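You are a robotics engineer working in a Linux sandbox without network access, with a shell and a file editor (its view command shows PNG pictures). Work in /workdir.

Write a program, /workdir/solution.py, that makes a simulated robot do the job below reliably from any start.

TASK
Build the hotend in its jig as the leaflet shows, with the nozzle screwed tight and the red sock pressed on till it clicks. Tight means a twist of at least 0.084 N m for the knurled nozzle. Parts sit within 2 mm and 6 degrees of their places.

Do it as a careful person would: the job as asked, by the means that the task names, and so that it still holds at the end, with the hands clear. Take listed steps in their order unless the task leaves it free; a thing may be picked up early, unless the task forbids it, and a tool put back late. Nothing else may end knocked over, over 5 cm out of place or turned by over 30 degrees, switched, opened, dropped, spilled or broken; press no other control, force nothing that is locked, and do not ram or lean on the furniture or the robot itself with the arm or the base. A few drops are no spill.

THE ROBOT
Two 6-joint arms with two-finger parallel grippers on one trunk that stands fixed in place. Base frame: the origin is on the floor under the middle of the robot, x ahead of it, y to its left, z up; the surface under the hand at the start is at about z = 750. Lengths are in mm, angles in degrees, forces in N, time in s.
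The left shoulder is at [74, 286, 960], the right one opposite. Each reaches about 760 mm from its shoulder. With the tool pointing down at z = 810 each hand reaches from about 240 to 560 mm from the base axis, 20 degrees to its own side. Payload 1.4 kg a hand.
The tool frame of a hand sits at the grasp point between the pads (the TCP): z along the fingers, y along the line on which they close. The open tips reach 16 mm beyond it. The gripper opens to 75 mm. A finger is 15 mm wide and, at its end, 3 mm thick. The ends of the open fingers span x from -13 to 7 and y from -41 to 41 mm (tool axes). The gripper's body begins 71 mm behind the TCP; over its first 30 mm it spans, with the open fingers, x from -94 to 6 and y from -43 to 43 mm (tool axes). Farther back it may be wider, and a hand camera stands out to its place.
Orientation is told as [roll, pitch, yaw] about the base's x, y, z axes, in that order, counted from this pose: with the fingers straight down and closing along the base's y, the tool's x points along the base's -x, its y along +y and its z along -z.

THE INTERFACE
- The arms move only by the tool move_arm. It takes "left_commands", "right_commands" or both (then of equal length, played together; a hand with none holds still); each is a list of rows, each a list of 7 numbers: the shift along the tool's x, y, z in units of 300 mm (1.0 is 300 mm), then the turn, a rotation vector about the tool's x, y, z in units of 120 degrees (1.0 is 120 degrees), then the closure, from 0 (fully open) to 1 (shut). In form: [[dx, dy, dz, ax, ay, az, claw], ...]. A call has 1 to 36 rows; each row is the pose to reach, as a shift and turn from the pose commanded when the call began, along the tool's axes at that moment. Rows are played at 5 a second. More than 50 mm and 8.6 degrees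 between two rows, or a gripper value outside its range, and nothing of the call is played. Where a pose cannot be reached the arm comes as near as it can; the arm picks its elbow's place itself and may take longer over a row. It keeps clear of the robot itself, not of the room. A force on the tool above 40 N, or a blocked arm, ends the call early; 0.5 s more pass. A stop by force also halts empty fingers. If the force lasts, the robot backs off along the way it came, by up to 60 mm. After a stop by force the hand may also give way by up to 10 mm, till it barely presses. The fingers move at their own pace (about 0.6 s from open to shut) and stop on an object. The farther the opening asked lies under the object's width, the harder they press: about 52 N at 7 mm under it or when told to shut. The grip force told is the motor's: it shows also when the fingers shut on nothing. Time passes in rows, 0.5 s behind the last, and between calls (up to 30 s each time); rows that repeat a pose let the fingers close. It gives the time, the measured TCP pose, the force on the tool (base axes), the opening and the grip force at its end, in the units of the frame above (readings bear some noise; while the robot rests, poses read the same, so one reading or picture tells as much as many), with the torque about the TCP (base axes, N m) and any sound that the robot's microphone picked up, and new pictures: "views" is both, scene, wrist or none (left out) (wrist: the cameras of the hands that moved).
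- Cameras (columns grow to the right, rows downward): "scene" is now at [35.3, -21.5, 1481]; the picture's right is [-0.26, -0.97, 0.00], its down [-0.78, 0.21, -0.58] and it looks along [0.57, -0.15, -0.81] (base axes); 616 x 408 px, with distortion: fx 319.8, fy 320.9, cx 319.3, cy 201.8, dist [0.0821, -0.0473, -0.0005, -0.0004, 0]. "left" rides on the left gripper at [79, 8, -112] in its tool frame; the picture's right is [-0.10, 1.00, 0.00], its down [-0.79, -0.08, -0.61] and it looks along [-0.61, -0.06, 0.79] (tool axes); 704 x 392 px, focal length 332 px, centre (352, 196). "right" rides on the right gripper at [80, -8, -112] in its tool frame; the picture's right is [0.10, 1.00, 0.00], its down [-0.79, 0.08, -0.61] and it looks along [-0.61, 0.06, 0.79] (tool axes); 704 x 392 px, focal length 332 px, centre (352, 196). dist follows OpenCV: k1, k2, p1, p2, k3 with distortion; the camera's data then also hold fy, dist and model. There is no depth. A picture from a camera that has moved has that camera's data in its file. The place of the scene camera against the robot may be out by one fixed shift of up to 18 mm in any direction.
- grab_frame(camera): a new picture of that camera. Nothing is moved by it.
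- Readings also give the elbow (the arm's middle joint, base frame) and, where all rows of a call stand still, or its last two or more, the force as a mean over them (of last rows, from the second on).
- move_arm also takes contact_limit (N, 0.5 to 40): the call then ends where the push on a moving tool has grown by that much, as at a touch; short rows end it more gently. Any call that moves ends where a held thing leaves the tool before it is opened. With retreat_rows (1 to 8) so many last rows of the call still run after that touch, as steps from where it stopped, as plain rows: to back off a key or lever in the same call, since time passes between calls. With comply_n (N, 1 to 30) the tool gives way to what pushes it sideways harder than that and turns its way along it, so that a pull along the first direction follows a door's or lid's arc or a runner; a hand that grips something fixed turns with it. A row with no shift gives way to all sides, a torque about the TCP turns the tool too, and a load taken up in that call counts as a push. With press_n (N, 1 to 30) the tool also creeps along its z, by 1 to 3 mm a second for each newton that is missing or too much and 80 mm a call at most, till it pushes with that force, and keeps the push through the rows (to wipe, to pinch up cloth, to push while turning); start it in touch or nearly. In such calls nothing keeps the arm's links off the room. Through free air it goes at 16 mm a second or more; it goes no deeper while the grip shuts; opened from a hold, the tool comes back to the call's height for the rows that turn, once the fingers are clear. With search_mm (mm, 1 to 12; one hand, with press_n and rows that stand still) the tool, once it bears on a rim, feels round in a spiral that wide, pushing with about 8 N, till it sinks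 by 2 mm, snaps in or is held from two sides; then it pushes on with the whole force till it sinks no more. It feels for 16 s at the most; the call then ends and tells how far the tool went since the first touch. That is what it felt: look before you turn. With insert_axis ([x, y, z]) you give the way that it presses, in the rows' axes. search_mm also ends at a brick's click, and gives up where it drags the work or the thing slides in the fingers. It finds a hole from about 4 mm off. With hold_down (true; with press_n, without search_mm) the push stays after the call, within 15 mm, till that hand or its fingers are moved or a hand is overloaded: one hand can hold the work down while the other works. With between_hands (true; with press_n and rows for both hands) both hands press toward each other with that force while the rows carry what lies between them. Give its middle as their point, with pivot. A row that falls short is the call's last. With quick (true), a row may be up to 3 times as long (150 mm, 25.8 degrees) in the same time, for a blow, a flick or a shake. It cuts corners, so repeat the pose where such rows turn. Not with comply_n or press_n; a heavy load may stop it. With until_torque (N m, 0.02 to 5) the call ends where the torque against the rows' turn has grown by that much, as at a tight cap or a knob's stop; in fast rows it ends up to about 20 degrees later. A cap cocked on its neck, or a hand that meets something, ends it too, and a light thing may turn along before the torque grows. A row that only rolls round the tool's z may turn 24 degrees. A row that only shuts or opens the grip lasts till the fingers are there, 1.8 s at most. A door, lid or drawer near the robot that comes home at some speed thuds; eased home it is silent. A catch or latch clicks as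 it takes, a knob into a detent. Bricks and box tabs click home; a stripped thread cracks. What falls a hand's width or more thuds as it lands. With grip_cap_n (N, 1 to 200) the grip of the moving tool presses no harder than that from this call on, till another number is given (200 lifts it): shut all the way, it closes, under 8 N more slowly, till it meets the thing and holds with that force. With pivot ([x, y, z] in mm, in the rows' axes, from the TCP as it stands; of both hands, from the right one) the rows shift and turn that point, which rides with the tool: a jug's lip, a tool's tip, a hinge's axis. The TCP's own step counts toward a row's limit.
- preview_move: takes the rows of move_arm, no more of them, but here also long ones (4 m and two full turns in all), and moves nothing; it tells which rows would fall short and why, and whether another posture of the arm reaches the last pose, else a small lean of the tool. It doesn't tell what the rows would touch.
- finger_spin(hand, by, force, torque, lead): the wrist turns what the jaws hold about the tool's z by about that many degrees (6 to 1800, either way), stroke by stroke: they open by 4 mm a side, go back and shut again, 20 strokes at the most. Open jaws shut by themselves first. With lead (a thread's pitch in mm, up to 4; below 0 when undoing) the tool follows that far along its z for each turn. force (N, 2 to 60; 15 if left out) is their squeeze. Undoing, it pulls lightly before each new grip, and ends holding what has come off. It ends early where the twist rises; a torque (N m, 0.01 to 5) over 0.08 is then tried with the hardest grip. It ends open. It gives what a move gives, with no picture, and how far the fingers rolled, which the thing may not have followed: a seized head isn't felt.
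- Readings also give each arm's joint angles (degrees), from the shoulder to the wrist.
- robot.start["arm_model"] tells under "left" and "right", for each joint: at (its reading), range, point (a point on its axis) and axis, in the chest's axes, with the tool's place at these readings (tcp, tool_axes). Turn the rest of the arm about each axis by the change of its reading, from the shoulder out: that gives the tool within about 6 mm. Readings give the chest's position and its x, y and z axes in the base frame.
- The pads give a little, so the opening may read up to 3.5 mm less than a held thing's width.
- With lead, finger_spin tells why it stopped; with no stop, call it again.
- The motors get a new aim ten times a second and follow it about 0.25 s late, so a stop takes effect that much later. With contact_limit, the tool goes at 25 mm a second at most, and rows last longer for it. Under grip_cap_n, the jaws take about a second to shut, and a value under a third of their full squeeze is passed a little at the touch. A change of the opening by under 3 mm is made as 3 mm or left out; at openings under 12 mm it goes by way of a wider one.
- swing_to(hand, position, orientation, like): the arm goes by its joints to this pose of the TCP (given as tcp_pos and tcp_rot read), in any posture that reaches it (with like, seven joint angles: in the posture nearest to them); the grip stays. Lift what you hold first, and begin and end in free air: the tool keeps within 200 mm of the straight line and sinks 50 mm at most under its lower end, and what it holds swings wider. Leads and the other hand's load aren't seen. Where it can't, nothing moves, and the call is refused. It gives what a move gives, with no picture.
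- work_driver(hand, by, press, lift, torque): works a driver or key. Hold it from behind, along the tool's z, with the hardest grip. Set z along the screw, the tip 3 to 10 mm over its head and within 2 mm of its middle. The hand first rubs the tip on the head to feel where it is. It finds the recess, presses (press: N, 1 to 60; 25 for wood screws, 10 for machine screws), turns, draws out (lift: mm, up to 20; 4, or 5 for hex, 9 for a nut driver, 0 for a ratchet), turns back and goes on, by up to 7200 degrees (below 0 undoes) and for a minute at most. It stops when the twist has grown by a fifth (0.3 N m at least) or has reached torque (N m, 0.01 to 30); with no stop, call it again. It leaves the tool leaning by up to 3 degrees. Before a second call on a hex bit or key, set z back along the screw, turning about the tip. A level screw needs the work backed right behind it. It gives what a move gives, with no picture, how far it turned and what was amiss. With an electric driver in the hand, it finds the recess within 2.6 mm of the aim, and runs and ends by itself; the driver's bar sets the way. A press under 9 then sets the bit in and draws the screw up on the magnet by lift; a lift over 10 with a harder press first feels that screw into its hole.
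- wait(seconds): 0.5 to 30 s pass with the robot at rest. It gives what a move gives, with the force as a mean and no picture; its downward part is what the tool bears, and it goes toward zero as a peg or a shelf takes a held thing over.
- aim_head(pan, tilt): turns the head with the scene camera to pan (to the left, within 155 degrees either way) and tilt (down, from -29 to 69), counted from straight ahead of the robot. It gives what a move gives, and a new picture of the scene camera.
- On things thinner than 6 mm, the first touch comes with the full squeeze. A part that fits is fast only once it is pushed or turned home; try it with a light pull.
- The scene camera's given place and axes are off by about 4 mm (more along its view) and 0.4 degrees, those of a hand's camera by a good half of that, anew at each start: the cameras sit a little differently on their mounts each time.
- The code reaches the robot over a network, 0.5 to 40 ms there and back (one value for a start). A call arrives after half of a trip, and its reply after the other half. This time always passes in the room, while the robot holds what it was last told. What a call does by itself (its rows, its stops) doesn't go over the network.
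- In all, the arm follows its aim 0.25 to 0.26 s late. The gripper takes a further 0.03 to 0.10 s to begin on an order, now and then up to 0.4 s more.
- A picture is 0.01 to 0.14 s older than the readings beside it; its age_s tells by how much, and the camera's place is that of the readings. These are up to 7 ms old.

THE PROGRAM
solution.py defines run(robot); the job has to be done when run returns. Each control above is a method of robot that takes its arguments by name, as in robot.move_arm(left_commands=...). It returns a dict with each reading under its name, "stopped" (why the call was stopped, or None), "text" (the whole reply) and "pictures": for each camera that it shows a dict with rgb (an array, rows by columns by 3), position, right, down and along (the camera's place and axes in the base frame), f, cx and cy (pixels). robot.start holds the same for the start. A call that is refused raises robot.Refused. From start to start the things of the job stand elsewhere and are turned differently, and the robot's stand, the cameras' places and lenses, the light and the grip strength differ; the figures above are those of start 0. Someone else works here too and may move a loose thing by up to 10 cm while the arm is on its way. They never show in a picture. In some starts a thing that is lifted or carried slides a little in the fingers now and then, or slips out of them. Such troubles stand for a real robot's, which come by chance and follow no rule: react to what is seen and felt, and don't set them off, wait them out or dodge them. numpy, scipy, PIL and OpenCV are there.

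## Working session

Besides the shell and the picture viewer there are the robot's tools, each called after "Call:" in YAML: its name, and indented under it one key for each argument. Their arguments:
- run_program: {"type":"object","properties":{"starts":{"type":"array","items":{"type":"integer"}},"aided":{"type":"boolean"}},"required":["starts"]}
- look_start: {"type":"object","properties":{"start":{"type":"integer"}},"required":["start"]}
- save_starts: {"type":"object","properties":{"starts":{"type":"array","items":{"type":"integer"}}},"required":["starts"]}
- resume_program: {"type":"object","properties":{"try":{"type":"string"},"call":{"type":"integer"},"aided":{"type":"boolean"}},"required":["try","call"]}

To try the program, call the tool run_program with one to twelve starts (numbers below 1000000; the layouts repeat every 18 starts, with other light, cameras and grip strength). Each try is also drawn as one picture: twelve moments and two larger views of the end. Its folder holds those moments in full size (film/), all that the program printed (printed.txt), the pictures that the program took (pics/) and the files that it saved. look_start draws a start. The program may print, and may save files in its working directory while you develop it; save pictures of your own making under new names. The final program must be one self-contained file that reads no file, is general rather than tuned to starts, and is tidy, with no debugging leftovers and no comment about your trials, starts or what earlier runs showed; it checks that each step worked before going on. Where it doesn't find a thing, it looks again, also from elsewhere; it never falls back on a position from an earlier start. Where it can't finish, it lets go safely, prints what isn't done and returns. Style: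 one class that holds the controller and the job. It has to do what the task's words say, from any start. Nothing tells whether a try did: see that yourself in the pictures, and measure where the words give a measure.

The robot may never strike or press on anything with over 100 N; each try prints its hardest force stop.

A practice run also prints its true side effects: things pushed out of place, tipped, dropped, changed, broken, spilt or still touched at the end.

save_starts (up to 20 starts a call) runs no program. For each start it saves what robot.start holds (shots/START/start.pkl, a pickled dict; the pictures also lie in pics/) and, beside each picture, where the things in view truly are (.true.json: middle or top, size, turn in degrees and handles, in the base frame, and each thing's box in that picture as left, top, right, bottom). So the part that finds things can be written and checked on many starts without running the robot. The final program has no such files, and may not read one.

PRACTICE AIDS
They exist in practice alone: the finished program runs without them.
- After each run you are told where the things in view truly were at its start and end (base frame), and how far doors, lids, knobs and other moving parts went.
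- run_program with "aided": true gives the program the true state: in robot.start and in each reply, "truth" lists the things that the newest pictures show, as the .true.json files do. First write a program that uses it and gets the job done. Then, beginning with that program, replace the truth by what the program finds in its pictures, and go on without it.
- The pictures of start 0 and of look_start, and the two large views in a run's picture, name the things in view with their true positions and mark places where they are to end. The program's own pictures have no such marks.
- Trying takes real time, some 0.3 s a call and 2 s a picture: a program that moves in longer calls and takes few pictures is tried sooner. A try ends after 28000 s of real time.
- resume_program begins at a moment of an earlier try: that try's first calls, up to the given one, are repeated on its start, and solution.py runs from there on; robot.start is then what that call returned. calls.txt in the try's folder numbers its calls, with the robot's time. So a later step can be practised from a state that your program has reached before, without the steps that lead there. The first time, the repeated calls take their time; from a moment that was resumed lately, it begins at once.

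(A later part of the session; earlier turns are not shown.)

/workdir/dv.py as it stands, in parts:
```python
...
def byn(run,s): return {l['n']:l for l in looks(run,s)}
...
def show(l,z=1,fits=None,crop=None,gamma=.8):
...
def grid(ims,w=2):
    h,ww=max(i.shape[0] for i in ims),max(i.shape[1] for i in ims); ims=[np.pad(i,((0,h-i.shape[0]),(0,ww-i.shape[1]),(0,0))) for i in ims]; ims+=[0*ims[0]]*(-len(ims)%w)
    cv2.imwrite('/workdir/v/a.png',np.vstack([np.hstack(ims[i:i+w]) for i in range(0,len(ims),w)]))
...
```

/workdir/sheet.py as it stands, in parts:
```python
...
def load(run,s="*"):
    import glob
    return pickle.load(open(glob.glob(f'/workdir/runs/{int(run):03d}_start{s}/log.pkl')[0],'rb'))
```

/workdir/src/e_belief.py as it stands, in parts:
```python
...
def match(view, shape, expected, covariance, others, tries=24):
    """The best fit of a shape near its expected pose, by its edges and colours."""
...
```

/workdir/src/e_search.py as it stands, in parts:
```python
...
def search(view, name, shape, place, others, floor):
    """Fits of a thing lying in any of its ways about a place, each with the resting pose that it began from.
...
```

```bash
cd /workdir; sed -n 370,720p src/g_job.py
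```

```text
        for count, lookout in enumerate(self.lookouts(name)):
            if view := self.view_of(*lookout):
                self.scan(view, FLOORS if name in FLOORS else LOOKS)
            if self.trust[name] >= SURE or count >= 5 and self.trust[name] > LIKELY:
                self.trust[name] = max(self.trust[name], SURE)
                return
        raise Trouble(f'the {name} is nowhere to be seen')

    def inspect(self, name):
        """Look closely at a loose part from several sides, till two views running agree on how it lies."""
        agreed = misses = 0
        for aside in (-30, 30, 0, -60, 60, -15, 15):
            if not (view := self.view_of(self.centre(name), 205, aside)):
                continue
            self.scan(view, [other for other in LOOKS if other != name])
            if min(self.trust[floor] for floor in FLOORS) < SURE:
                raise Trouble('the tray or the jig is not where it was')
            score = self.track(view, name) or LOST
            self.trust[name] = score + LOOKS[name].least - LOOKS[name].par
            if self.seek(view, name, [self.centre(name)] if score > 0 else None):
                agreed = 1
            elif score > 0:
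                agreed += 1
            else:
                misses += 1
            if name == 'fan' and not self.face_label(view):
                agreed = min(agreed, 1)
            if agreed == 2:
                self.trust[name] = max(self.trust[name], SURE)
                return
            if misses == 2:
                break
        self.trust[name] = LOST
        raise Trouble(f'the {name} is not where it seemed to be')

    def face_label(self, view):
        """Turn the believed fan about if a view shows its label to be on the other side. Tells whether it can show that."""
        seen = self.belief.relative('fan', view.camera)[0]
        side = unit(inverse(seen)[:3, 3])[1]
        if abs(side) > 0.25 and (hub_contrast(view, seen) > 0.15) != (side < 0):
            self.belief.values['fan'] = self.belief.values['fan'] @ upright(0 * Z, 180)
        return abs(side) > 0.25

    def check_jig(self, view, *names):
        """Track the jig and some parts in it, and make sure that it still stands where it did."""
        if self.missing(view, 'jig', *self.seated()[1:2], *names):
            self.trust['jig'] = LOST
            raise Trouble('the jig is not where it was')

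    def confirm(self, name, proud):
        """Make sure that a part sits in its place, from where the hand is or else from other sides."""
        part = PARTS[name]
        meant = frame(part.seat + Z * proud)
        for aside in (None, -30, 30, 0):
            if view := self.look() if aside is None else self.view_of(self.centre(name), 205, aside):
                self.belief.loosen(name, spread(0.3, 0.3, 2, 1, 1, 1))
                self.check_jig(view, part.support)
                score, off = self.track(view, name, True) or LOST, offset(self.belief.values[name], meant)
                if score > 0 and np.linalg.norm(off[:3]) < 1.8 and np.linalg.norm(off[3:5]) < 5 * DEGREE:
                    self.belief.put(name, meant, spread(0.3, 0.3, 0.2, 0.3, 0.3, 0.7), part.support)
                    return
        pose = self.belief.pose(name)
        self.belief.put(name, pose, rest_spread(name, pose, 2, 4))
        raise Trouble(f'the {name} does not sit in its place')

    # ---- Planning ----

    def costs(self, terrain, hand, poses, widths):
        """The price of each tool pose, counting the reach to it and to a hover above it."""
        joints = self.belief.joints_for(hand, poses)
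        hover = poses + np.outer([0, 0, 30, 0], [0, 0, 0, 1])
        room = np.minimum(leeway(joints), leeway(self.belief.joints_for(hand, hover)) + 1)
        costs, usable = np.full(len(poses), np.inf), (room > 1.5) & (poses[:, 2, 2] < -0.25)
        if usable.any():
            lean = np.degrees(np.arctan2(poses[usable, 2, 0], -poses[usable, 2, 2]))
            costs[usable] = (terrain.cost(hand, poses[usable], joints[usable], widths[usable]) + 5 / room[usable]
                             + ((lean + 10) / 40) ** 2 + (poses[usable, 2, 1] / 0.2) ** 2)
        return costs

    def options(self, terrain, name, grasps, pose):
        """For each hand and grasp, the lowest price of holding a part at a pose, and the tool pose that has it."""
        poses = ways_round(name, pose)[None] @ np.array([grasp.pose for grasp in grasps])[:, None]
        widths = np.repeat([grasp.width + grasp.gap for grasp in grasps], poses.shape[1])
        costs = np.array([self.costs(terrain, hand, poses.reshape(-1, 4, 4), widths).reshape(poses.shape[:2]) for hand in SIDES])
        return costs.min(2), poses[np.arange(len(grasps)), costs.argmin(2)]

    def plan(self, name):
        """The next move of a part on its way to its seat: hand, grasp, tool poses at both ends, and the stage on
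        which it is put down (None for the seat)."""
        grasps, terrain = grasps_of(name), self.terrain(name)
        if self.held():
            grasps.insert(0, self.grasp._replace(pose=inverse(self.belief.values[name])))
        own = np.array([3 + grasp.cost + 2 * self.fumbles[name, grasp.width] for grasp in grasps])
        start, takes = self.options(terrain, name, grasps, self.belief.pose(name))
        if self.held():
            start[:] = np.inf
            start[list(SIDES).index(self.hand), 0] = 0
        places, onward = [shifted(self.seat_of(name), Z * PARTS[name].short)], np.array([np.inf if self.take_anew else 0])
        costs, puts = (each[None] for each in self.options(terrain, name, grasps, places[0]))
        if (start + own + costs).min() + onward[0] > 8:
            stages, risks = zip(*stages_of(name, terrain))
            places += stages
            costs, puts = (np.array(each) for each in zip(*[self.options(terrain, name, grasps, place) for place in places]))
            hops = np.array([(costs + own + each).min((1, 2)) for each in costs[1:]])
            direct = np.r_[0, hops[:, 0] + risks]
            onward = np.r_[onward, np.minimum((hops + direct).min(1), 100) + risks]
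        total = start + own + costs + onward[:, None, None]
        place, side, k = np.unravel_index(total.argmin(), total.shape)
        if not total.min() < (200 if self.held() else 45):
            raise Trouble(f'no grasp of the {name} is in reach')
        self.total = total.min(), start[side, k], costs[place, side, k], onward[place]
        return list(SIDES)[side], grasps[k], takes[side, k], puts[place, side, k], places[place] if place else None

    def tool_for(self, name, place, near):
        """The tool pose that has the held part at a place, the way round that comes nearest to a given pose."""
        poses = ways_round(name, place) @ inverse(self.belief.values[name])
        return poses[np.einsum('kij,ij->k', poses[:, :3, :3], near[:3, :3]).argmax()]

    def at_knurl(self, yaw, pitch):
        knurl = apply(self.belief.pose('nozzle'), PARTS['nozzle'].grips[0][2])
        return hand_pose(knurl - Z * 0.1 * pitch, yaw, pitch) @ frame([1, 0, -13.5])

    def stroke(self):
        """The hand, its lean and the yaws of the best clockwise stroke round the nozzle."""
        terrain, yaws, choices = self.terrain('nozzle', 'core', 'ring'), np.arange(200, -201, -6), []
        for hand in SIDES:
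            for pitch in range(0, -41, -5):
                poses = np.array([self.at_knurl(yaw, pitch) for yaw in yaws])
                costs = self.costs(terrain, hand, poses, np.full(len(yaws), 22.0))
                for count in range(8, 31, 2):
                    worst = sliding_window_view(costs, count).max(1)
                    choices.append((worst.min() + 60 / count - pitch / 8, hand, pitch, yaws[worst.argmin():][:count]))
        cost, *best = min(choices, key=lambda choice: choice[0])
        if not cost < 25:
            raise Trouble('the nozzle is out of reach')
        return best

    # ---- The steps of the job ----

    def pick(self, name):
        """Take up a loose part, with a grasp that gets it on its way to its seat."""
        self.inspect(name)
        self.take_anew = False
        hand, self.grasp, take, _, _ = self.plan(name)
        hold = inverse(self.belief.pose(name)) @ take
        self.travel(hand, self.raised(hand, take, 55), self.grasp.width + self.grasp.gap)
        for height, tolerance in ((18, 1.0), (0, 0.8)):
            view = self.look()
            self.track(view, 'tray')
            if self.missing(view, name):
                raise Trouble(f'the {name} is not where it was')
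            if not (clear := self.settle(hand, shifted(self.belief.pose(name) @ hold, Z * height), tolerance)):
                break
        if clear:
            self.grip(hand, 0, grip_cap_n=PARTS[name].squeeze)
        if not (clear and (-10 if name == 'sock' else -4) < self.width(hand) - self.grasp.width < 2.5):
            self.fumbles[name, self.grasp.width] += 1
            raise Trouble(f'the fingers did not close on the {name} as meant')
        reached = inverse(self.belief.pose(name) @ hold) @ self.belief.pose(hand)
        value = inverse(self.grasp.pose @ frame(reached[:3, 3] * [1, 0, 1], turn(Y, np.degrees(rotvec(reached[:3, :3])[1]))))
        self.belief.put(name, value, about(PINCH - value[:3, 3], spread(1.2, 0.3, 1.2, 1, 3, 1)), hand)
        self.lift(hand, 30)
        self.take_anew = self.missing(self.look(), name)

    def deliver(self, name):
        """Bring the held part to its seat or, where it has to be taken anew for that, to the free bench."""
        hand, _, _, put, stage = self.plan(name)
        part = PARTS[name]
        if stage is None:
            self.insert(name, hand, put)
            self.release(name, frame(part.seat + Z * part.proud), spread(*[0.3] * 6), part.support)
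            self.confirm(name, part.proud)
            return
        self.travel(hand, self.tool_for(name, shifted(stage, Z * 35), put))
        self.track(self.look(), name)
        self.settle(hand, self.tool_for(name, shifted(stage, Z * 4), put), 1.5)
        self.line(hand, self.tool_for(name, shifted(stage, -Z * 2), put), 2)
        self.release(name, stage, rest_spread(name, stage, 2, 5), None)
        if self.take_anew and self.seated():
            self.confirm(last := self.seated()[-1], 0 if self.tight else PARTS[last].proud)

    def insert(self, name, hand, put):
        """Lower the held part into its seat. Where it bears on a rim, lift it, aim anew and feel for the gap."""
        part, joints = PARTS[name], self.belief.joints_for(hand, put)
        slide = drift(hand, joints, apply(links(hand, joints)[0], PINCH))
        ahead, left = unit(slide), np.cross(Z, unit(slide))

        def at(height, back=0.0, aside=0.0, cant=0.0):
            shift = Z * height + left * aside - ahead * (back + min(np.linalg.norm(slide), 1) * 0.6)
            return self.tool_for(name, nudged(self.seat_of(name), np.r_[shift, left * cant * DEGREE]), put)

        def look_again(slip):
            self.belief.loosen(name, self.unrest(name)[0] * slip ** 2)
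            view = self.look()
            self.check_jig(view, part.support)
            return not self.missing(view, name)

        self.travel(hand, at(part.entry + 30))
        if not look_again(4):
            self.take_anew = True
            raise Trouble(f'the {name} has shifted in the fingers')
        self.settle(hand, at(part.entry + 5), 1.0)
        look_again(1)
        self.settle(hand, at(part.entry + 3), 0.8)
        level, misses = part.entry, 0
        may_cant = part.cant and leeway(self.belief.joints_for(hand, at(part.entry + 3, 0, 0, part.cant))) > 1
        while misses < len(PECKS):
            low, (back, aside, canted) = max(level - 6, part.short - 4), PECKS[misses]
            start, end = (back, aside), (back, aside)
            if canted and may_cant and level > part.entry - 1:
                start, end = (back + 2.5, aside, part.cant), (back - 3, aside, part.cant)
            if misses:
                self.relax(hand)
                self.settle(hand, at(level + 3, *start), 0.8)
            path = [at(height, *start) for height in np.linspace(self.height(name), low, 5)[1:]]
            if start != end:
                path += [at(low, *step) for step in [*np.linspace(start, end, 6)[1:], *np.linspace(end, [0, 0, 0], 5)]]
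            elif misses:
                path += [at(low, back, aside + 4 * np.sin(k * np.pi / 3)) for k in range(1, 7)]
            self.follow(hand, path)
            if misses % 2 or self.height(name) < part.short + 1.2:
                look_again(2)
            if self.height(name) < part.short + (1.2 if misses < 2 else min(2.8, part.entry / 2)):
                return
            misses = 0 if self.height(name) < level - 2.2 else misses + 1
            level = level if misses else self.height(name)
        self.take_anew = True
        raise Trouble(f'the {name} does not go in')

    def release(self, name, pose, covariance, parent):
        self.relax(self.hand)
        self.belief.put(name, pose, covariance, parent)
        self.grip(self.hand, self.grasp.width + min(self.grasp.gap, 10))
        self.lift(self.hand, 25)

    def screw(self):
        """Turn the nozzle by its knurl, stroke by stroke, till it is down and a stroke ends on the twist. Then give it
        a short firm turn, and test it: one more stroke has to end on the twist."""
        hand, pitch, yaws = self.stroke()
        yaw, firm = yaws[len(yaws) // 2], 0
        self.travel(hand, shifted(self.at_knurl(yaw, pitch), Z * 30), 22)
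        for height in (12, 0):
            self.check_jig(self.look(), 'core', 'nozzle')
            self.settle(hand, shifted(self.at_knurl(yaw, pitch), Z * height), 1.0, 2)
        for _ in range(round(3200 / np.ptp(yaws)) + 3):
            self.follow(hand, [self.at_knurl(back, pitch) for back in yaws[yaws >= yaw - 3][::-1]])
            self.belief.loosen('nozzle', spread(0, 0, 0.3, 0, 0, 0))
            self.check_jig(self.look(), 'core', 'nozzle')
            self.settle(hand, self.at_knurl(yaws[0], pitch), 1.0, 2)
            self.grip(hand, 0, grip_cap_n=48)
            if self.width(hand) < 9:
                raise Trouble('the fingers missed the knurl')
            self.follow(hand, [self.at_knurl(each, pitch) for each in (yaws[1:9] if firm == 1 else yaws[1:])], push=4,
                        until_torque=TWISTS[firm])
            stopped, heading = self.reply['stopped'], -self.belief.pose(hand)[:2, 0]
            yaw = yaws[0] - np.clip((yaws[0] + 30 - np.degrees(np.arctan2(*heading[::-1]))) % 360 - 30, 0, np.ptp(yaws))
            self.turned += max(yaws[0] - yaw, 60)
            sunk = np.clip(self.height('nozzle'), 0, (yaws[0] - yaw) / 360 * THREAD_PITCH)
            self.belief.values['nozzle'] = shifted(self.belief.values['nozzle'], -Z * sunk)
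            down = self.height('nozzle') < 3.5 and self.turned / 360 * THREAD_PITCH > PARTS['nozzle'].proud - 1
            firm += bool(down and (stopped or firm == 1))
            self.relax(hand)
            self.grip(hand, 22)
            if firm == len(TWISTS):
                self.tight = True
                self.belief.values['nozzle'] = frame(PARTS['nozzle'].seat)
                self.lift(hand, 25)
                return
        raise Trouble('the nozzle does not get tight')

    def press(self):
        """Press the sock on with the fingertips, harder and harder till it clicks."""
        top = Z * SHAPES['sock'].corners[:, 2].max()
        grasps = [Grasp(hand_pose(top, 0, pitch) @ frame([-5 if pitch else 1, 0, -16]), 12, 0, -pitch / 8)
                  for pitch in range(0, -41, -5)]
        costs, poses = self.options(self.terrain('sock', 'nozzle'), 'sock', grasps, self.belief.pose('sock'))
        side, k = np.unravel_index((costs + [grasp.cost for grasp in grasps]).argmin(), costs.shape)
        if not costs[side, k] < 25:
            raise Trouble('the sock is out of reach')
        hand, hold = list(SIDES)[side], inverse(self.belief.pose('sock')) @ poses[side, k]
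        self.travel(hand, shifted(poses[side, k], Z * 25), 12)
        self.check_jig(self.look(), 'sock')
        self.settle(hand, shifted(self.belief.pose('sock') @ hold, Z * 3), 0.8)
        aim = self.aims_along(hand, [self.belief.pose('sock') @ hold])[0]
        newton = give(hand, aim, apply(links(hand, aim)[0], [-grasps[k].pose[0, 3], 0, 16]), -Z)
        for force in range(4, 45, 4):
            self.play(hand, [aim + newton * (force - less) for less in (3, 2, 1, 0, 0)])
            if self.clicked:
                break
        self.play(hand, [aim + newton * less for less in np.linspace(force, 0, 8)])
        self.lift(hand, 25)
        if not self.clicked:
            raise Trouble('the sock does not click')

    def back_off(self):
        """Take the pressure off after a step that went wrong, and get the hand clear."""
        self.relax(self.hand)
        if not self.held():
            self.grip(self.hand, self.width(self.hand) + 10)
        if self.belief.pose(self.hand)[2, 3] < FLIGHT + 20:
            self.lift(self.hand, 45)

    def undone(self):
        """What is left of the job, in its order."""
        steps = [name for name in PARTS if name not in self.seated()]
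        if not self.tight:
            steps.insert(len(steps) - ('sock' in steps), 'screw')
        return steps + ([] if self.clicked else ['press'])

    def advance(self):
        """Do the next thing that the job calls for."""
        step = self.held() or self.undone()[0]
        lost = [name for name in (*FLOORS, step) if self.trust.get(name, SURE) < SURE]
        if lost:
            self.find(lost[0])
        elif step in PARTS:
            (self.deliver if self.held() else self.pick)(step)
        else:
            (self.screw if step == 'screw' else self.press)()

    def attempt(self, action, *arguments):
        """Carry out an action, and tell whether it went through."""
        try:
            action(*arguments)
        except (Trouble, self.robot.Refused) as trouble:
            print(f'Setback: {trouble}')
            return False
        return True

    def build(self):
        self.attempt(self.survey)
        effort = 0
        while self.undone() and effort < 100:
            effort += 1
            if not self.attempt(self.advance):
                effort += 4
                self.attempt(self.back_off)
        if self.held():
            self.take_anew = True
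            self.attempt(self.deliver, self.held())
        for hand in SIDES:
            self.attempt(self.park, hand)
        names = {'screw': 'screwing the nozzle tight', 'press': 'pressing the sock on'}
        left = [names.get(step, f'fitting the {step}') for step in self.undone()]
        print('Not done: ' + ', '.join(left) if left else 'The hotend is built.')


def run(robot):
    Assembler(robot).build()
```

```bash
cd /workdir; cat lg.py; python3 - <<'E'
import glob,re
for f in sorted(glob.glob('runs/031_*/log.txt')):
    L=open(f).read().split('\n'); out=[];cur=None
    for l in L:
        m=re.match(r'\s+ERR (\w+)',l)
        if l.startswith('STEP'): cur=None
        if m:
            if cur is None: cur=[m.group(1),0]; out.append(cur)
            cur[1]+=1
    print(f.split('/')[1],' '.join(f'{a}:{b}' for a,b in out))
E
grep -h "SEEK tray" runs/031_*/log.txt | cut -c1-110 | head -40
python3 - <<'E'
import json,glob
f=sorted(glob.glob('/workdir/shots/2/*scene*.true.json')+glob.glob('/workdir/shots/2/pics/*scene*.true.json'))
print(f)
d=json.load(open(f[0]))
for t in (d if isinstance(d,list) else d.get('things',d.get('truth'))): print({k:v for k,v in t.items() if k not in('box',)})
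E
```

```text
"brief log: python lg.py run start [from to]"
import sys,re
f=f'/workdir/runs/{int(sys.argv[1]):03d}_start{sys.argv[2]}/log.txt'; L=open(f).read().split('\n')
if len(sys.argv)>3:
    a,b=int(sys.argv[3]),int(sys.argv[4]); n=0
    for l in L:
        m=re.match(r'\s*#(\d+)',l); n=int(m.group(1)) if m else n
        if a<=n<=b: print(re.sub(r' +',' ',l).replace('[ ','[')[:200])
else:
    out=''; n=0
    for l in L:
        m=re.match(r'\s*#(\d+)',l); n=int(m.group(1)) if m else n
        if 'ERR' in l: out+=' %d:'%n+','.join(l.split('[')[1].strip(' ]').split()[:3])
        elif not m and l.strip() and 'CHECKP' not in l: out+='\n#%d '%n+re.sub(r' +',' ',l)[:200]
        elif m and l.startswith('#') and re.search(r'g=\d+\s+(\{.*?\})?\s*[a-zA-Z]',l): out+='\n'+l.split()[0]+' '+re.sub(r'.*g=\d+\s+(\{.*?\})?\s*','',l)[:150]+'\n'
    print(out)
031_start36 cooler:3 shroud:6 fan:4 ring:2 core:1 nozzle:9 sock:3
031_start37 cooler:3 shroud:6 fan:5 ring:1 core:1 nozzle:9 sock:5
031_start38 
031_start40 cooler:5 shroud:6 fan:5 ring:2 core:3 nozzle:4 sock:9
031_start42 cooler:2 shroud:5 fan:7 ring:10 ring:10 ring:9 core:1 nozzle:4 sock:3
031_start44 cooler:3 shroud:6 fan:3 ring:10
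031_start45 cooler:5 shroud:4 fan:3 ring:10 ring:5 core:2 nozzle:4 nozzle:11 sock:3
031_start46 cooler:3 shroud:6 fan:4 ring:2 core:1 nozzle:4 sock:6
031_start48 cooler:3 shroud:6 fan:3 ring:2 core:1 nozzle:4 sock:3
031_start49 cooler:2 shroud:6 fan:3 ring:2 core:1 nozzle:3 sock:3
031_start50 cooler:2 shroud:5 fan:4 ring:1 core:1
031_start51 cooler:3 shroud:5 fan:4
   #11 SEEK tray 0.37 beat -1.00 3s vs truth [ -4.7 -14.4   0. ] yaw -88/-86 tilt 0/0
   #11 SEEK tray 0.18 beat -1.00 12s vs truth [15.3  4.7  0. ] yaw -92/-92 tilt 0/0
   #100 SEEK tray 0.61 beat 0.18 1s vs truth [ 3.4  3.  -0. ] yaw -93/-92 tilt 0/0
   #11 SEEK tray 0.38 beat -1.00 3s vs truth [ 7.4 27.7 -0. ] yaw -90/-90 tilt 0/0
   #11 SEEK tray 0.48 beat -1.00 3s vs truth [ 7.8  3.7 -0. ] yaw -89/-90 tilt 0/0
   #11 SEEK tray 0.22 beat -1.00 5s vs truth [-2.  28.6 -0. ] yaw -92/-90 tilt 0/0
   #11 SEEK tray 0.50 beat -1.00 3s vs truth [-1.  -3.8  0. ] yaw -89/-90 tilt 0/0
   #11 SEEK tray 0.29 beat -1.00 3s vs truth [-9.3  8.4 -0. ] yaw -90/-90 tilt 0/0
   #11 SEEK tray 0.16 beat -1.00 11s vs truth [ 5. -8.  0.] yaw -90/-90 tilt 0/0
   #34 SEEK tray 0.41 beat 0.16 1s vs truth [ 6.2 10.1 -0. ] yaw -88/-90 tilt 0/0
   #11 SEEK tray 0.21 beat -1.00 3s vs truth [ 3.  -8.4  0. ] yaw -92/-90 tilt 0/0
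   #11 SEEK tray 0.43 beat -1.00 3s vs truth [ 2.4 12.8 -0. ] yaw -88/-91 tilt 0/0
   #11 SEEK tray 0.42 beat -1.00 3s vs truth [2.5 9.5 0. ] yaw -91/-90 tilt 0/0
   #11 SEEK tray 0.26 beat -1.00 3s vs truth [  11.1 -109.    -0. ] yaw -90/-95 tilt 0/0
['/workdir/shots/2/pics/000_scene.true.json']
{'name': 'hotend jig', 'centre': [445.0, -193.0, 772.0], 'size': [90.0, 70.0, 45.0], 'yaw': 167.0, 'tilt': 0, 'foot_top_z': [750.0, 795.0]}
{'name': 'finned cooler', 'centre': [479.0, -70.0, 779.0], 'size': [36.0, 30.0, 48.0], 'yaw': -90.0, 'tilt': 0, 'foot_top_z': [755.0, 803.0]}
{'name': 'fan shroud', 'centre': [462.0, -1.0, 767.0], 'size': [37.0, 42.0, 27.0], 'yaw': 83.0, 'tilt': 0, 'foot_top_z': [754.0, 781.0]}
{'name': 'small fan', 'centre': [479.0, 50.0, 769.0], 'size': [30.0, 10.0, 30.0], 'yaw': -90.0, 'tilt': 1, 'foot_top_z': [754.0, 784.0]}
{'name': 'insulator ring', 'centre': [463.0, 100.0, 759.0], 'size': [18.0, 18.0, 10.0], 'yaw': -90.0, 'tilt': 0, 'foot_top_z': [754.0, 764.0]}
{'name': 'heater core', 'centre': [441.0, 178.0, 762.0], 'size': [20.0, 20.0, 16.0], 'yaw': -13.0, 'tilt': 5, 'foot_top_z': [753.0, 771.0]}
{'name': 'knurled nozzle', 'centre': [528.0, 102.0, 762.0], 'size': [13.0, 13.0, 44.0], 'yaw': 179.0, 'tilt': 95, 'foot_top_z': [753.0, 771.0]}
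{'name': 'silicone sock', 'centre': [493.0, 176.0, 765.0], 'size': [26.0, 26.0, 22.0], 'yaw': 82.0, 'tilt': 0, 'foot_top_z': [754.0, 776.0]}
{'name': 'rough bracket', 'centre': [470.0, 520.0, 771.0], 'size': [45.0, 30.0, 42.0], 'yaw': -90.0, 'tilt': 0, 'foot_top_z': [750.0, 792.0]}
{'name': 'pasted board', 'centre': [475.0, 400.0, 756.0], 'size': [70.0, 50.0, 12.0], 'yaw': -86.0, 'tilt': 0, 'foot_top_z': [750.0, 762.0]}
{'name': 'battery cell', 'centre': [470.0, 325.0, 759.0], 'size': [65.0, 18.0, 17.0], 'yaw': 0.0, 'tilt': 0, 'foot_top_z': [750.0, 767.0]}
{'name': 'reflow hot plate start button', 'centre': [502.0, 575.0, 778.0], 'handles': [[500.0, 575.0, 778.0]], 'moves': 'slides', 'axis': [1.0, 0.0, 0.0], 'now': -0.0, 'shut_open': [0.0, 3.0]}
{'name': 'battery cell', 'centre': [460.0, 290.0, 759.0], 'size': [65.0, 18.0, 17.0], 'yaw': 0.0, 'tilt': 0, 'foot_top_z': [750.0, 767.0]}
{'name': 'leaflet', 'centre': [626.0, -215.0, 919.0], 'size': [420.0, 143.0, 338.0], 'yaw': -90.0, 'tilt': 0, 'foot_top_z': [750.0, 1088.0]}
{'name': 'cell charger test button', 'centre': [580.0, 440.0, 775.0], 'handles': [[580.0, 440.0, 777.0]], 'moves': 'slides', 'axis': [0.0, 0.0, -1.0], 'now': -0.0, 'shut_open': [0.0, 3.0]}
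{'name': 'hotend tray', 'centre': [479.0, 55.0, 763.0], 'size': [320.0, 96.0, 26.0], 'yaw': -90.0, 'tilt': 0, 'foot_top_z': [750.0, 776.0]}
```

View /workdir/start0/pics/000_scene.png

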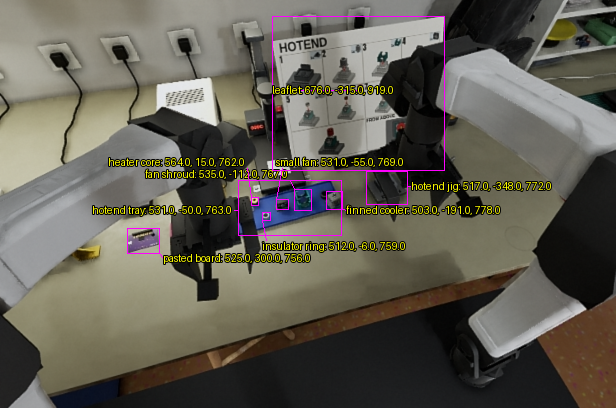

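```bash
cd /workdir; ls runs/031_start38 runs/031_start38/film; python3 lg.py 31 38 | cut -c1-160 | head -30; ls runs/031_start38/pics | tail -5; cat dv.py | head -60
```

```text
runs/031_start38:
calls.txt
cp_115.pkl
cp_127.pkl
cp_137.pkl
cp_147.pkl
cp_157.pkl
cp_167.pkl
cp_30.pkl
cp_53.pkl
cp_57.pkl
film
film.png
log.txt
looks.pkl
pics
printed.txt
solution.py

runs/031_start38/film:
00_0s.png
01_22s.png
02_52s.png
03_94s.png
04_113s.png
05_167s.png
06_202s.png
07_251s.png
08_307s.png
09_363s.png
10_404s.png
11_457s.png

#30 STEP cooler #30
#39 PLAN cooler right [3.5 0.2 0.2 0. ] w28+12 [ -0. -25. -0.] [ 77. -25. 0.] 0s
#53 STEP cooler held #53
#53 PLAN cooler right [3.3 0. 0.3 0. ] w28+12 [ -0. -25. -0.] [ 76. -26. 1.] 0s
#54 stopped in row 4 (right hand): the held thing left the tool; the commanded pose is now the measured one

#54 PRINT Setback: the cooler slipped out of the fingers
#57 STEP cooler #57
#115 STEP cooler #115
#124 PRINT Setback: no grasp of the cooler is in reach
#127 STEP cooler #127
#134 PRINT Setback: no grasp of the cooler is in reach
#137 STEP cooler #137
#144 PRINT Setback: no grasp of the cooler is in reach
#147 STEP cooler #147
#154 PRINT Setback: no grasp of the cooler is in reach
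#157 STEP cooler #157
#164 PRINT Setback: no grasp of the cooler is in reach
#167 STEP cooler #167
#174 PRINT Setback: no grasp of the cooler is in reach
192_right.png
199_right.json
199_right.png
203_right.json
203_right.png
"dev helpers"
import sys; sys.path.insert(0,'/workdir/src')
from g_job import *
import pickle,time,glob,copy
np.set_printoptions(precision=2,suppress=True,linewidth=200)
def d6(v): return np.r_[v[:3],np.degrees(v[3:])]
def looks(run,s):
    d=glob.glob(f'/workdir/runs/{int(run):03d}_start{s}')[0]; L=pickle.load(open(d+'/looks.pkl','rb'))
    F=sorted([f for f in glob.glob(d+'/pics/*.png') if '/000_' not in f and 'scene' not in f],key=lambda f:int(f.split('/')[-1].split('_')[0]))
    for l,f in zip(L[::-1],F[::-1]): l['file']=f
    for l in L:
        if 'belief' in l and not hasattr(l['belief'],'flex'): l['belief'].flex=dict.fromkeys(SIDES,np.zeros(6))
    return L
def byn(run,s): return {l['n']:l for l in looks(run,s)}
def view(l):
    v=View({**l['pic'],'rgb':cv2.imread(l['file'])[:,:,::-1]},l['white']); v.hand=l['hand']; v.camera=(v.hand,'camera'); v.fingers=fingers(l['width']); return v
COL=dict(tray=(255,255,0),jig=(0,255,255),cooler=(255,0,255),shroud=(0,255,0),fan=(0,128,255),ring=(0,0,255),core=(255,128,0),nozzle=(255,255,255),sock=(0,255,255))
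def show(l,z=1,fits=None,crop=None,gamma=.8):
    v=view(l); im=cv2.resize((255*(v.rgb[:,:,::-1]/255.)**gamma).astype(np.uint8),None,fx=z,fy=z,interpolation=cv2.INTER_CUBIC); T=[]
    for name,sc,P in {f[0]:f for f in (l['fits'] if fits is None else fits)}.values():
        U=(v.trace(v.outline(SHAPES[name],P,[],400),P)[1]+.5)*z
        for u in U: cv2.circle(im,(int(u[0]),int(u[1])),0,COL[name])
        if len(U): T.append((f'{name[:3]}{sc:.2f}',U.mean(0),COL[name]))
    im=np.ascontiguousarray(im[::-1,::-1])
    for t,u,c in T: cv2.putText(im,t,(int(im.shape[1]-u[0])+8,int(im.shape[0]-u[1]-12)),0,.4,c,1)
    if crop: im=np.ascontiguousarray(im[int(crop[1]*z):int(crop[3]*z),int(crop[0]*z):int(crop[2]*z)])
    cv2.putText(im,str(l['n']),(3,14),0,0.5,(0,255,255),1); return im
def grid(ims,w=2):
    h,ww=max(i.shape[0] for i in ims),max(i.shape[1] for i in ims); ims=[np.pad(i,((0,h-i.shape[0]),(0,ww-i.shape[1]),(0,0))) for i in ims]; ims+=[0*ims[0]]*(-len(ims)%w)
    cv2.imwrite('/workdir/v/a.png',np.vstack([np.hstack(ims[i:i+w]) for i in range(0,len(ims),w)]))
if __name__=='__main__':
    L=byn(sys.argv[1],sys.argv[2]); N=[int(a) for a in sys.argv[3:] if a.isdigit()]
    if '-z' in sys.argv: grid([show(L[n],2,crop=(232,110,472,330)) for n in N],3)
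    else: grid([show(L[n]) for n in N])
```

```bash
cd /workdir; export OPENBLAS_NUM_THREADS=1; python3 - <<'E'
from dv import *
L=byn(31,38); ns=sorted(L); print(ns[-8:]); l=L[ns[-1]]; print(l['truth']['cooler'],l['truth']['tray'],l['truth']['jig'])
a=cv2.imread('runs/031_start38/film/11_457s.png'); print(a.shape)
grid([show(L[ns[-1]]),show(L[ns[-2]])],2)
E
```

```text
[140, 144, 150, 154, 160, 164, 170, 174]
{'name': 'finned cooler', 'centre': [566.0, -73.0, 767.0], 'size': [36.0, 30.0, 48.0], 'yaw': -92.0, 'tilt': 98, 'foot_top_z': [745.0, 788.0]} {'name': 'hotend tray', 'centre': [478.0, 56.0, 763.0], 'size': [320.0, 96.0, 26.0], 'yaw': -90.0, 'tilt': 0, 'foot_top_z': [750.0, 776.0]} {'name': 'hotend jig', 'centre': [445.0, -193.0, 772.0], 'size': [90.0, 70.0, 45.0], 'yaw': 167.0, 'tilt': 0, 'foot_top_z': [750.0, 795.0]}
(400, 640, 3)
```

View /workdir/v/a.png

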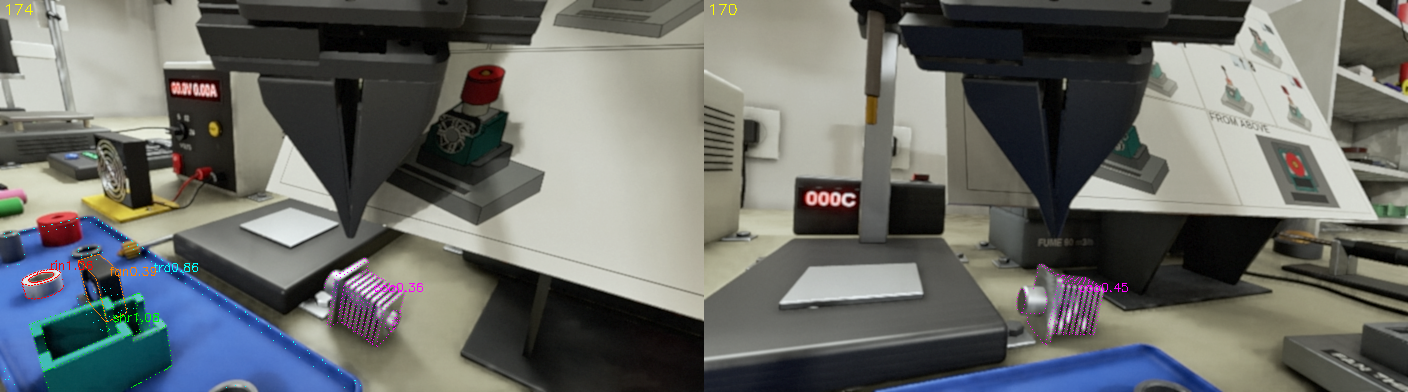

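```bash
cd /workdir; python3 - <<'E'
import glob,re
W={}
for f in sorted(glob.glob('runs/031_*/log.txt')):
    L=open(f).read().split('\n'); cur=None; rows={}
    for l in L:
        if l.startswith('PLAN'):
            cur=l.split()[1]; w=float(re.search(r' w([\d.]+)\+',l).group(1)); ypr=re.findall(r'\[([^\]]*)\]',l)[2].split()
        if 'grip_cap_n' in l and "48}" not in l: W.setdefault((cur,w),[]).append(round(float(re.search(r'w=([\d.]+)',l).group(1))-w,1))
        m=re.match(r'\s+ERR (\w+) \[(.*)\]',l)
        if m and m.group(1) in('nozzle','ring'): rows.setdefault((m.group(1),' '.join(ypr)),[]).append(','.join(m.group(2).split()[:3]))
    for k,v in rows.items():
        if len(v)>4: print(f.split('/')[1][4:],k,' '.join(v))
for k,v in W.items(): print(k,v)
E
```

```text
start36 ('nozzle', '-3. -22. 1.') 9.,-1.5,32.6 9.7,0.3,30.1 6.3,0.1,29.5 8.2,-0.1,29.8 8.3,-0.7,31.9 12.5,0.1,31.7 -4.7,0.2,22.2 -2.9,1.4,15.3 -3.9,0.,9.
start37 ('nozzle', '38. -60. 1.') 3.,-0.7,29. 2.3,1.2,29.8 3.5,0.5,27.1 2.9,2.1,29.2 2.3,0.6,29.3 2.4,2.6,29.4 -0.4,-0.7,21.5 -1.6,0.3,14.8 -1.7,-0.6,9.2
start42 ('ring', '148. 13. 1.') 0.1,-0.4,1.6 0.7,-0.3,2.1 0.2,0.2,2.6 0.8,-0.3,2.4 0.5,-0.7,2.8 0.7,-1.4,2.8 1.,-0.,2.7 0.3,1.1,2.8 -0.2,-3.7,5.8 1.1,-0.5,2.7
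start42 ('ring', '-22. -5. 0.') -1.5,0.4,2.3 -3.3,-0.9,2.3 -1.2,-0.5,3.5 -2.7,0.5,2.5 -2.3,-1.4,2.4 -0.3,1.9,3.4 -4.9,-1.8,2.3 -1.8,1.2,3.2 -0.9,-1.5,3.2 -0.5,0.4,2.1
start42 ('ring', '-31. -4. 0.') -2.9,0.2,2.8 -2.9,-1.,2.8 -5.3,-0.8,3.6 -3.3,0.,2.6 -0.4,-1.6,2.4 1.2,-0.,2.7 -3.9,-2.3,2.5 -1.2,1.5,3. 2.2,-1.9,-0.5
start44 ('ring', '113. 20. -1.') 2.,0.5,5.1 0.2,0.8,1.8 -0.2,0.9,1.8 0.2,0.7,2. 2.3,-2.5,6.3 2.9,-0.9,5.9 0.3,-0.9,2. 1.3,1.2,5.2 0.7,-1.5,5.7 3.4,-0.2,5.8
start45 ('ring', '-79. -29. 0.') 5.1,-3.7,13. 6.9,-5.7,11. 7.4,-5.8,14.1 6.3,-7.3,13. 5.9,-8.2,13.1 5.2,-7.1,13.4 4.3,-6.4,15.8 5.3,-5.2,15.6 3.9,-6.,15.9 5.3,-9.,14.3
start45 ('ring', '-159. 45. 0.') 0.1,-1.6,4. 1.8,-0.9,4.6 0.7,0.9,2.6 -0.1,0.6,1.3 -0.1,0.4,1.5
start45 ('nozzle', '31. -13. -0.') -0.7,-0.8,25.3 -0.3,0.4,18.2 3.3,2.8,17.9 1.,2.1,18.8 1.1,2.2,18.2 1.8,4.6,18. 4.2,2.,18. 6.1,4.,17.8 1.3,3.3,18.2 2.6,4.5,18.1 0.6,0.4,9.6
('cooler', 28.0) [-0.3, -0.3, -0.5, -0.2, -0.2, -0.4, -0.2, -0.3, -0.4, -0.3, -0.4, -0.3]
('shroud', 37.0) [-0.7, -0.7, -0.6, -0.7, -0.8, -0.7, -0.8, -0.7, -0.7, -0.7, -0.8]
('fan', 30.0) [-0.4, -0.5, -0.6, -0.6, -0.4, -0.4, -0.5, -0.6, -0.6, -0.6, -0.6, -0.6, -0.5]
('ring', 18.0) [-1.1, -1.1, -0.8, -1.0, -1.0, -0.8, -0.8, -1.0, -1.0, -0.5, -0.7, -1.0, -0.9, -1.2]
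('core', 20.0) [-1.0, -0.9, -1.0, -0.9, -0.8, -0.8, -0.9, -0.9, -1.0, -0.8]
('nozzle', 12.6) [-0.4, -0.3, -0.3, 3.0, 2.2, -0.2, -0.8, 0.0, -0.2, -0.2, -0.4]
('sock', 26.0) [-5.5, -6.2, -5.5, -5.5, -4.6, -4.9, -5.5, -5.3, -5.5]
('nozzle', 5.2) [-1.1, -1.1, -0.8]
('cooler', 22.0) [-0.2]
```

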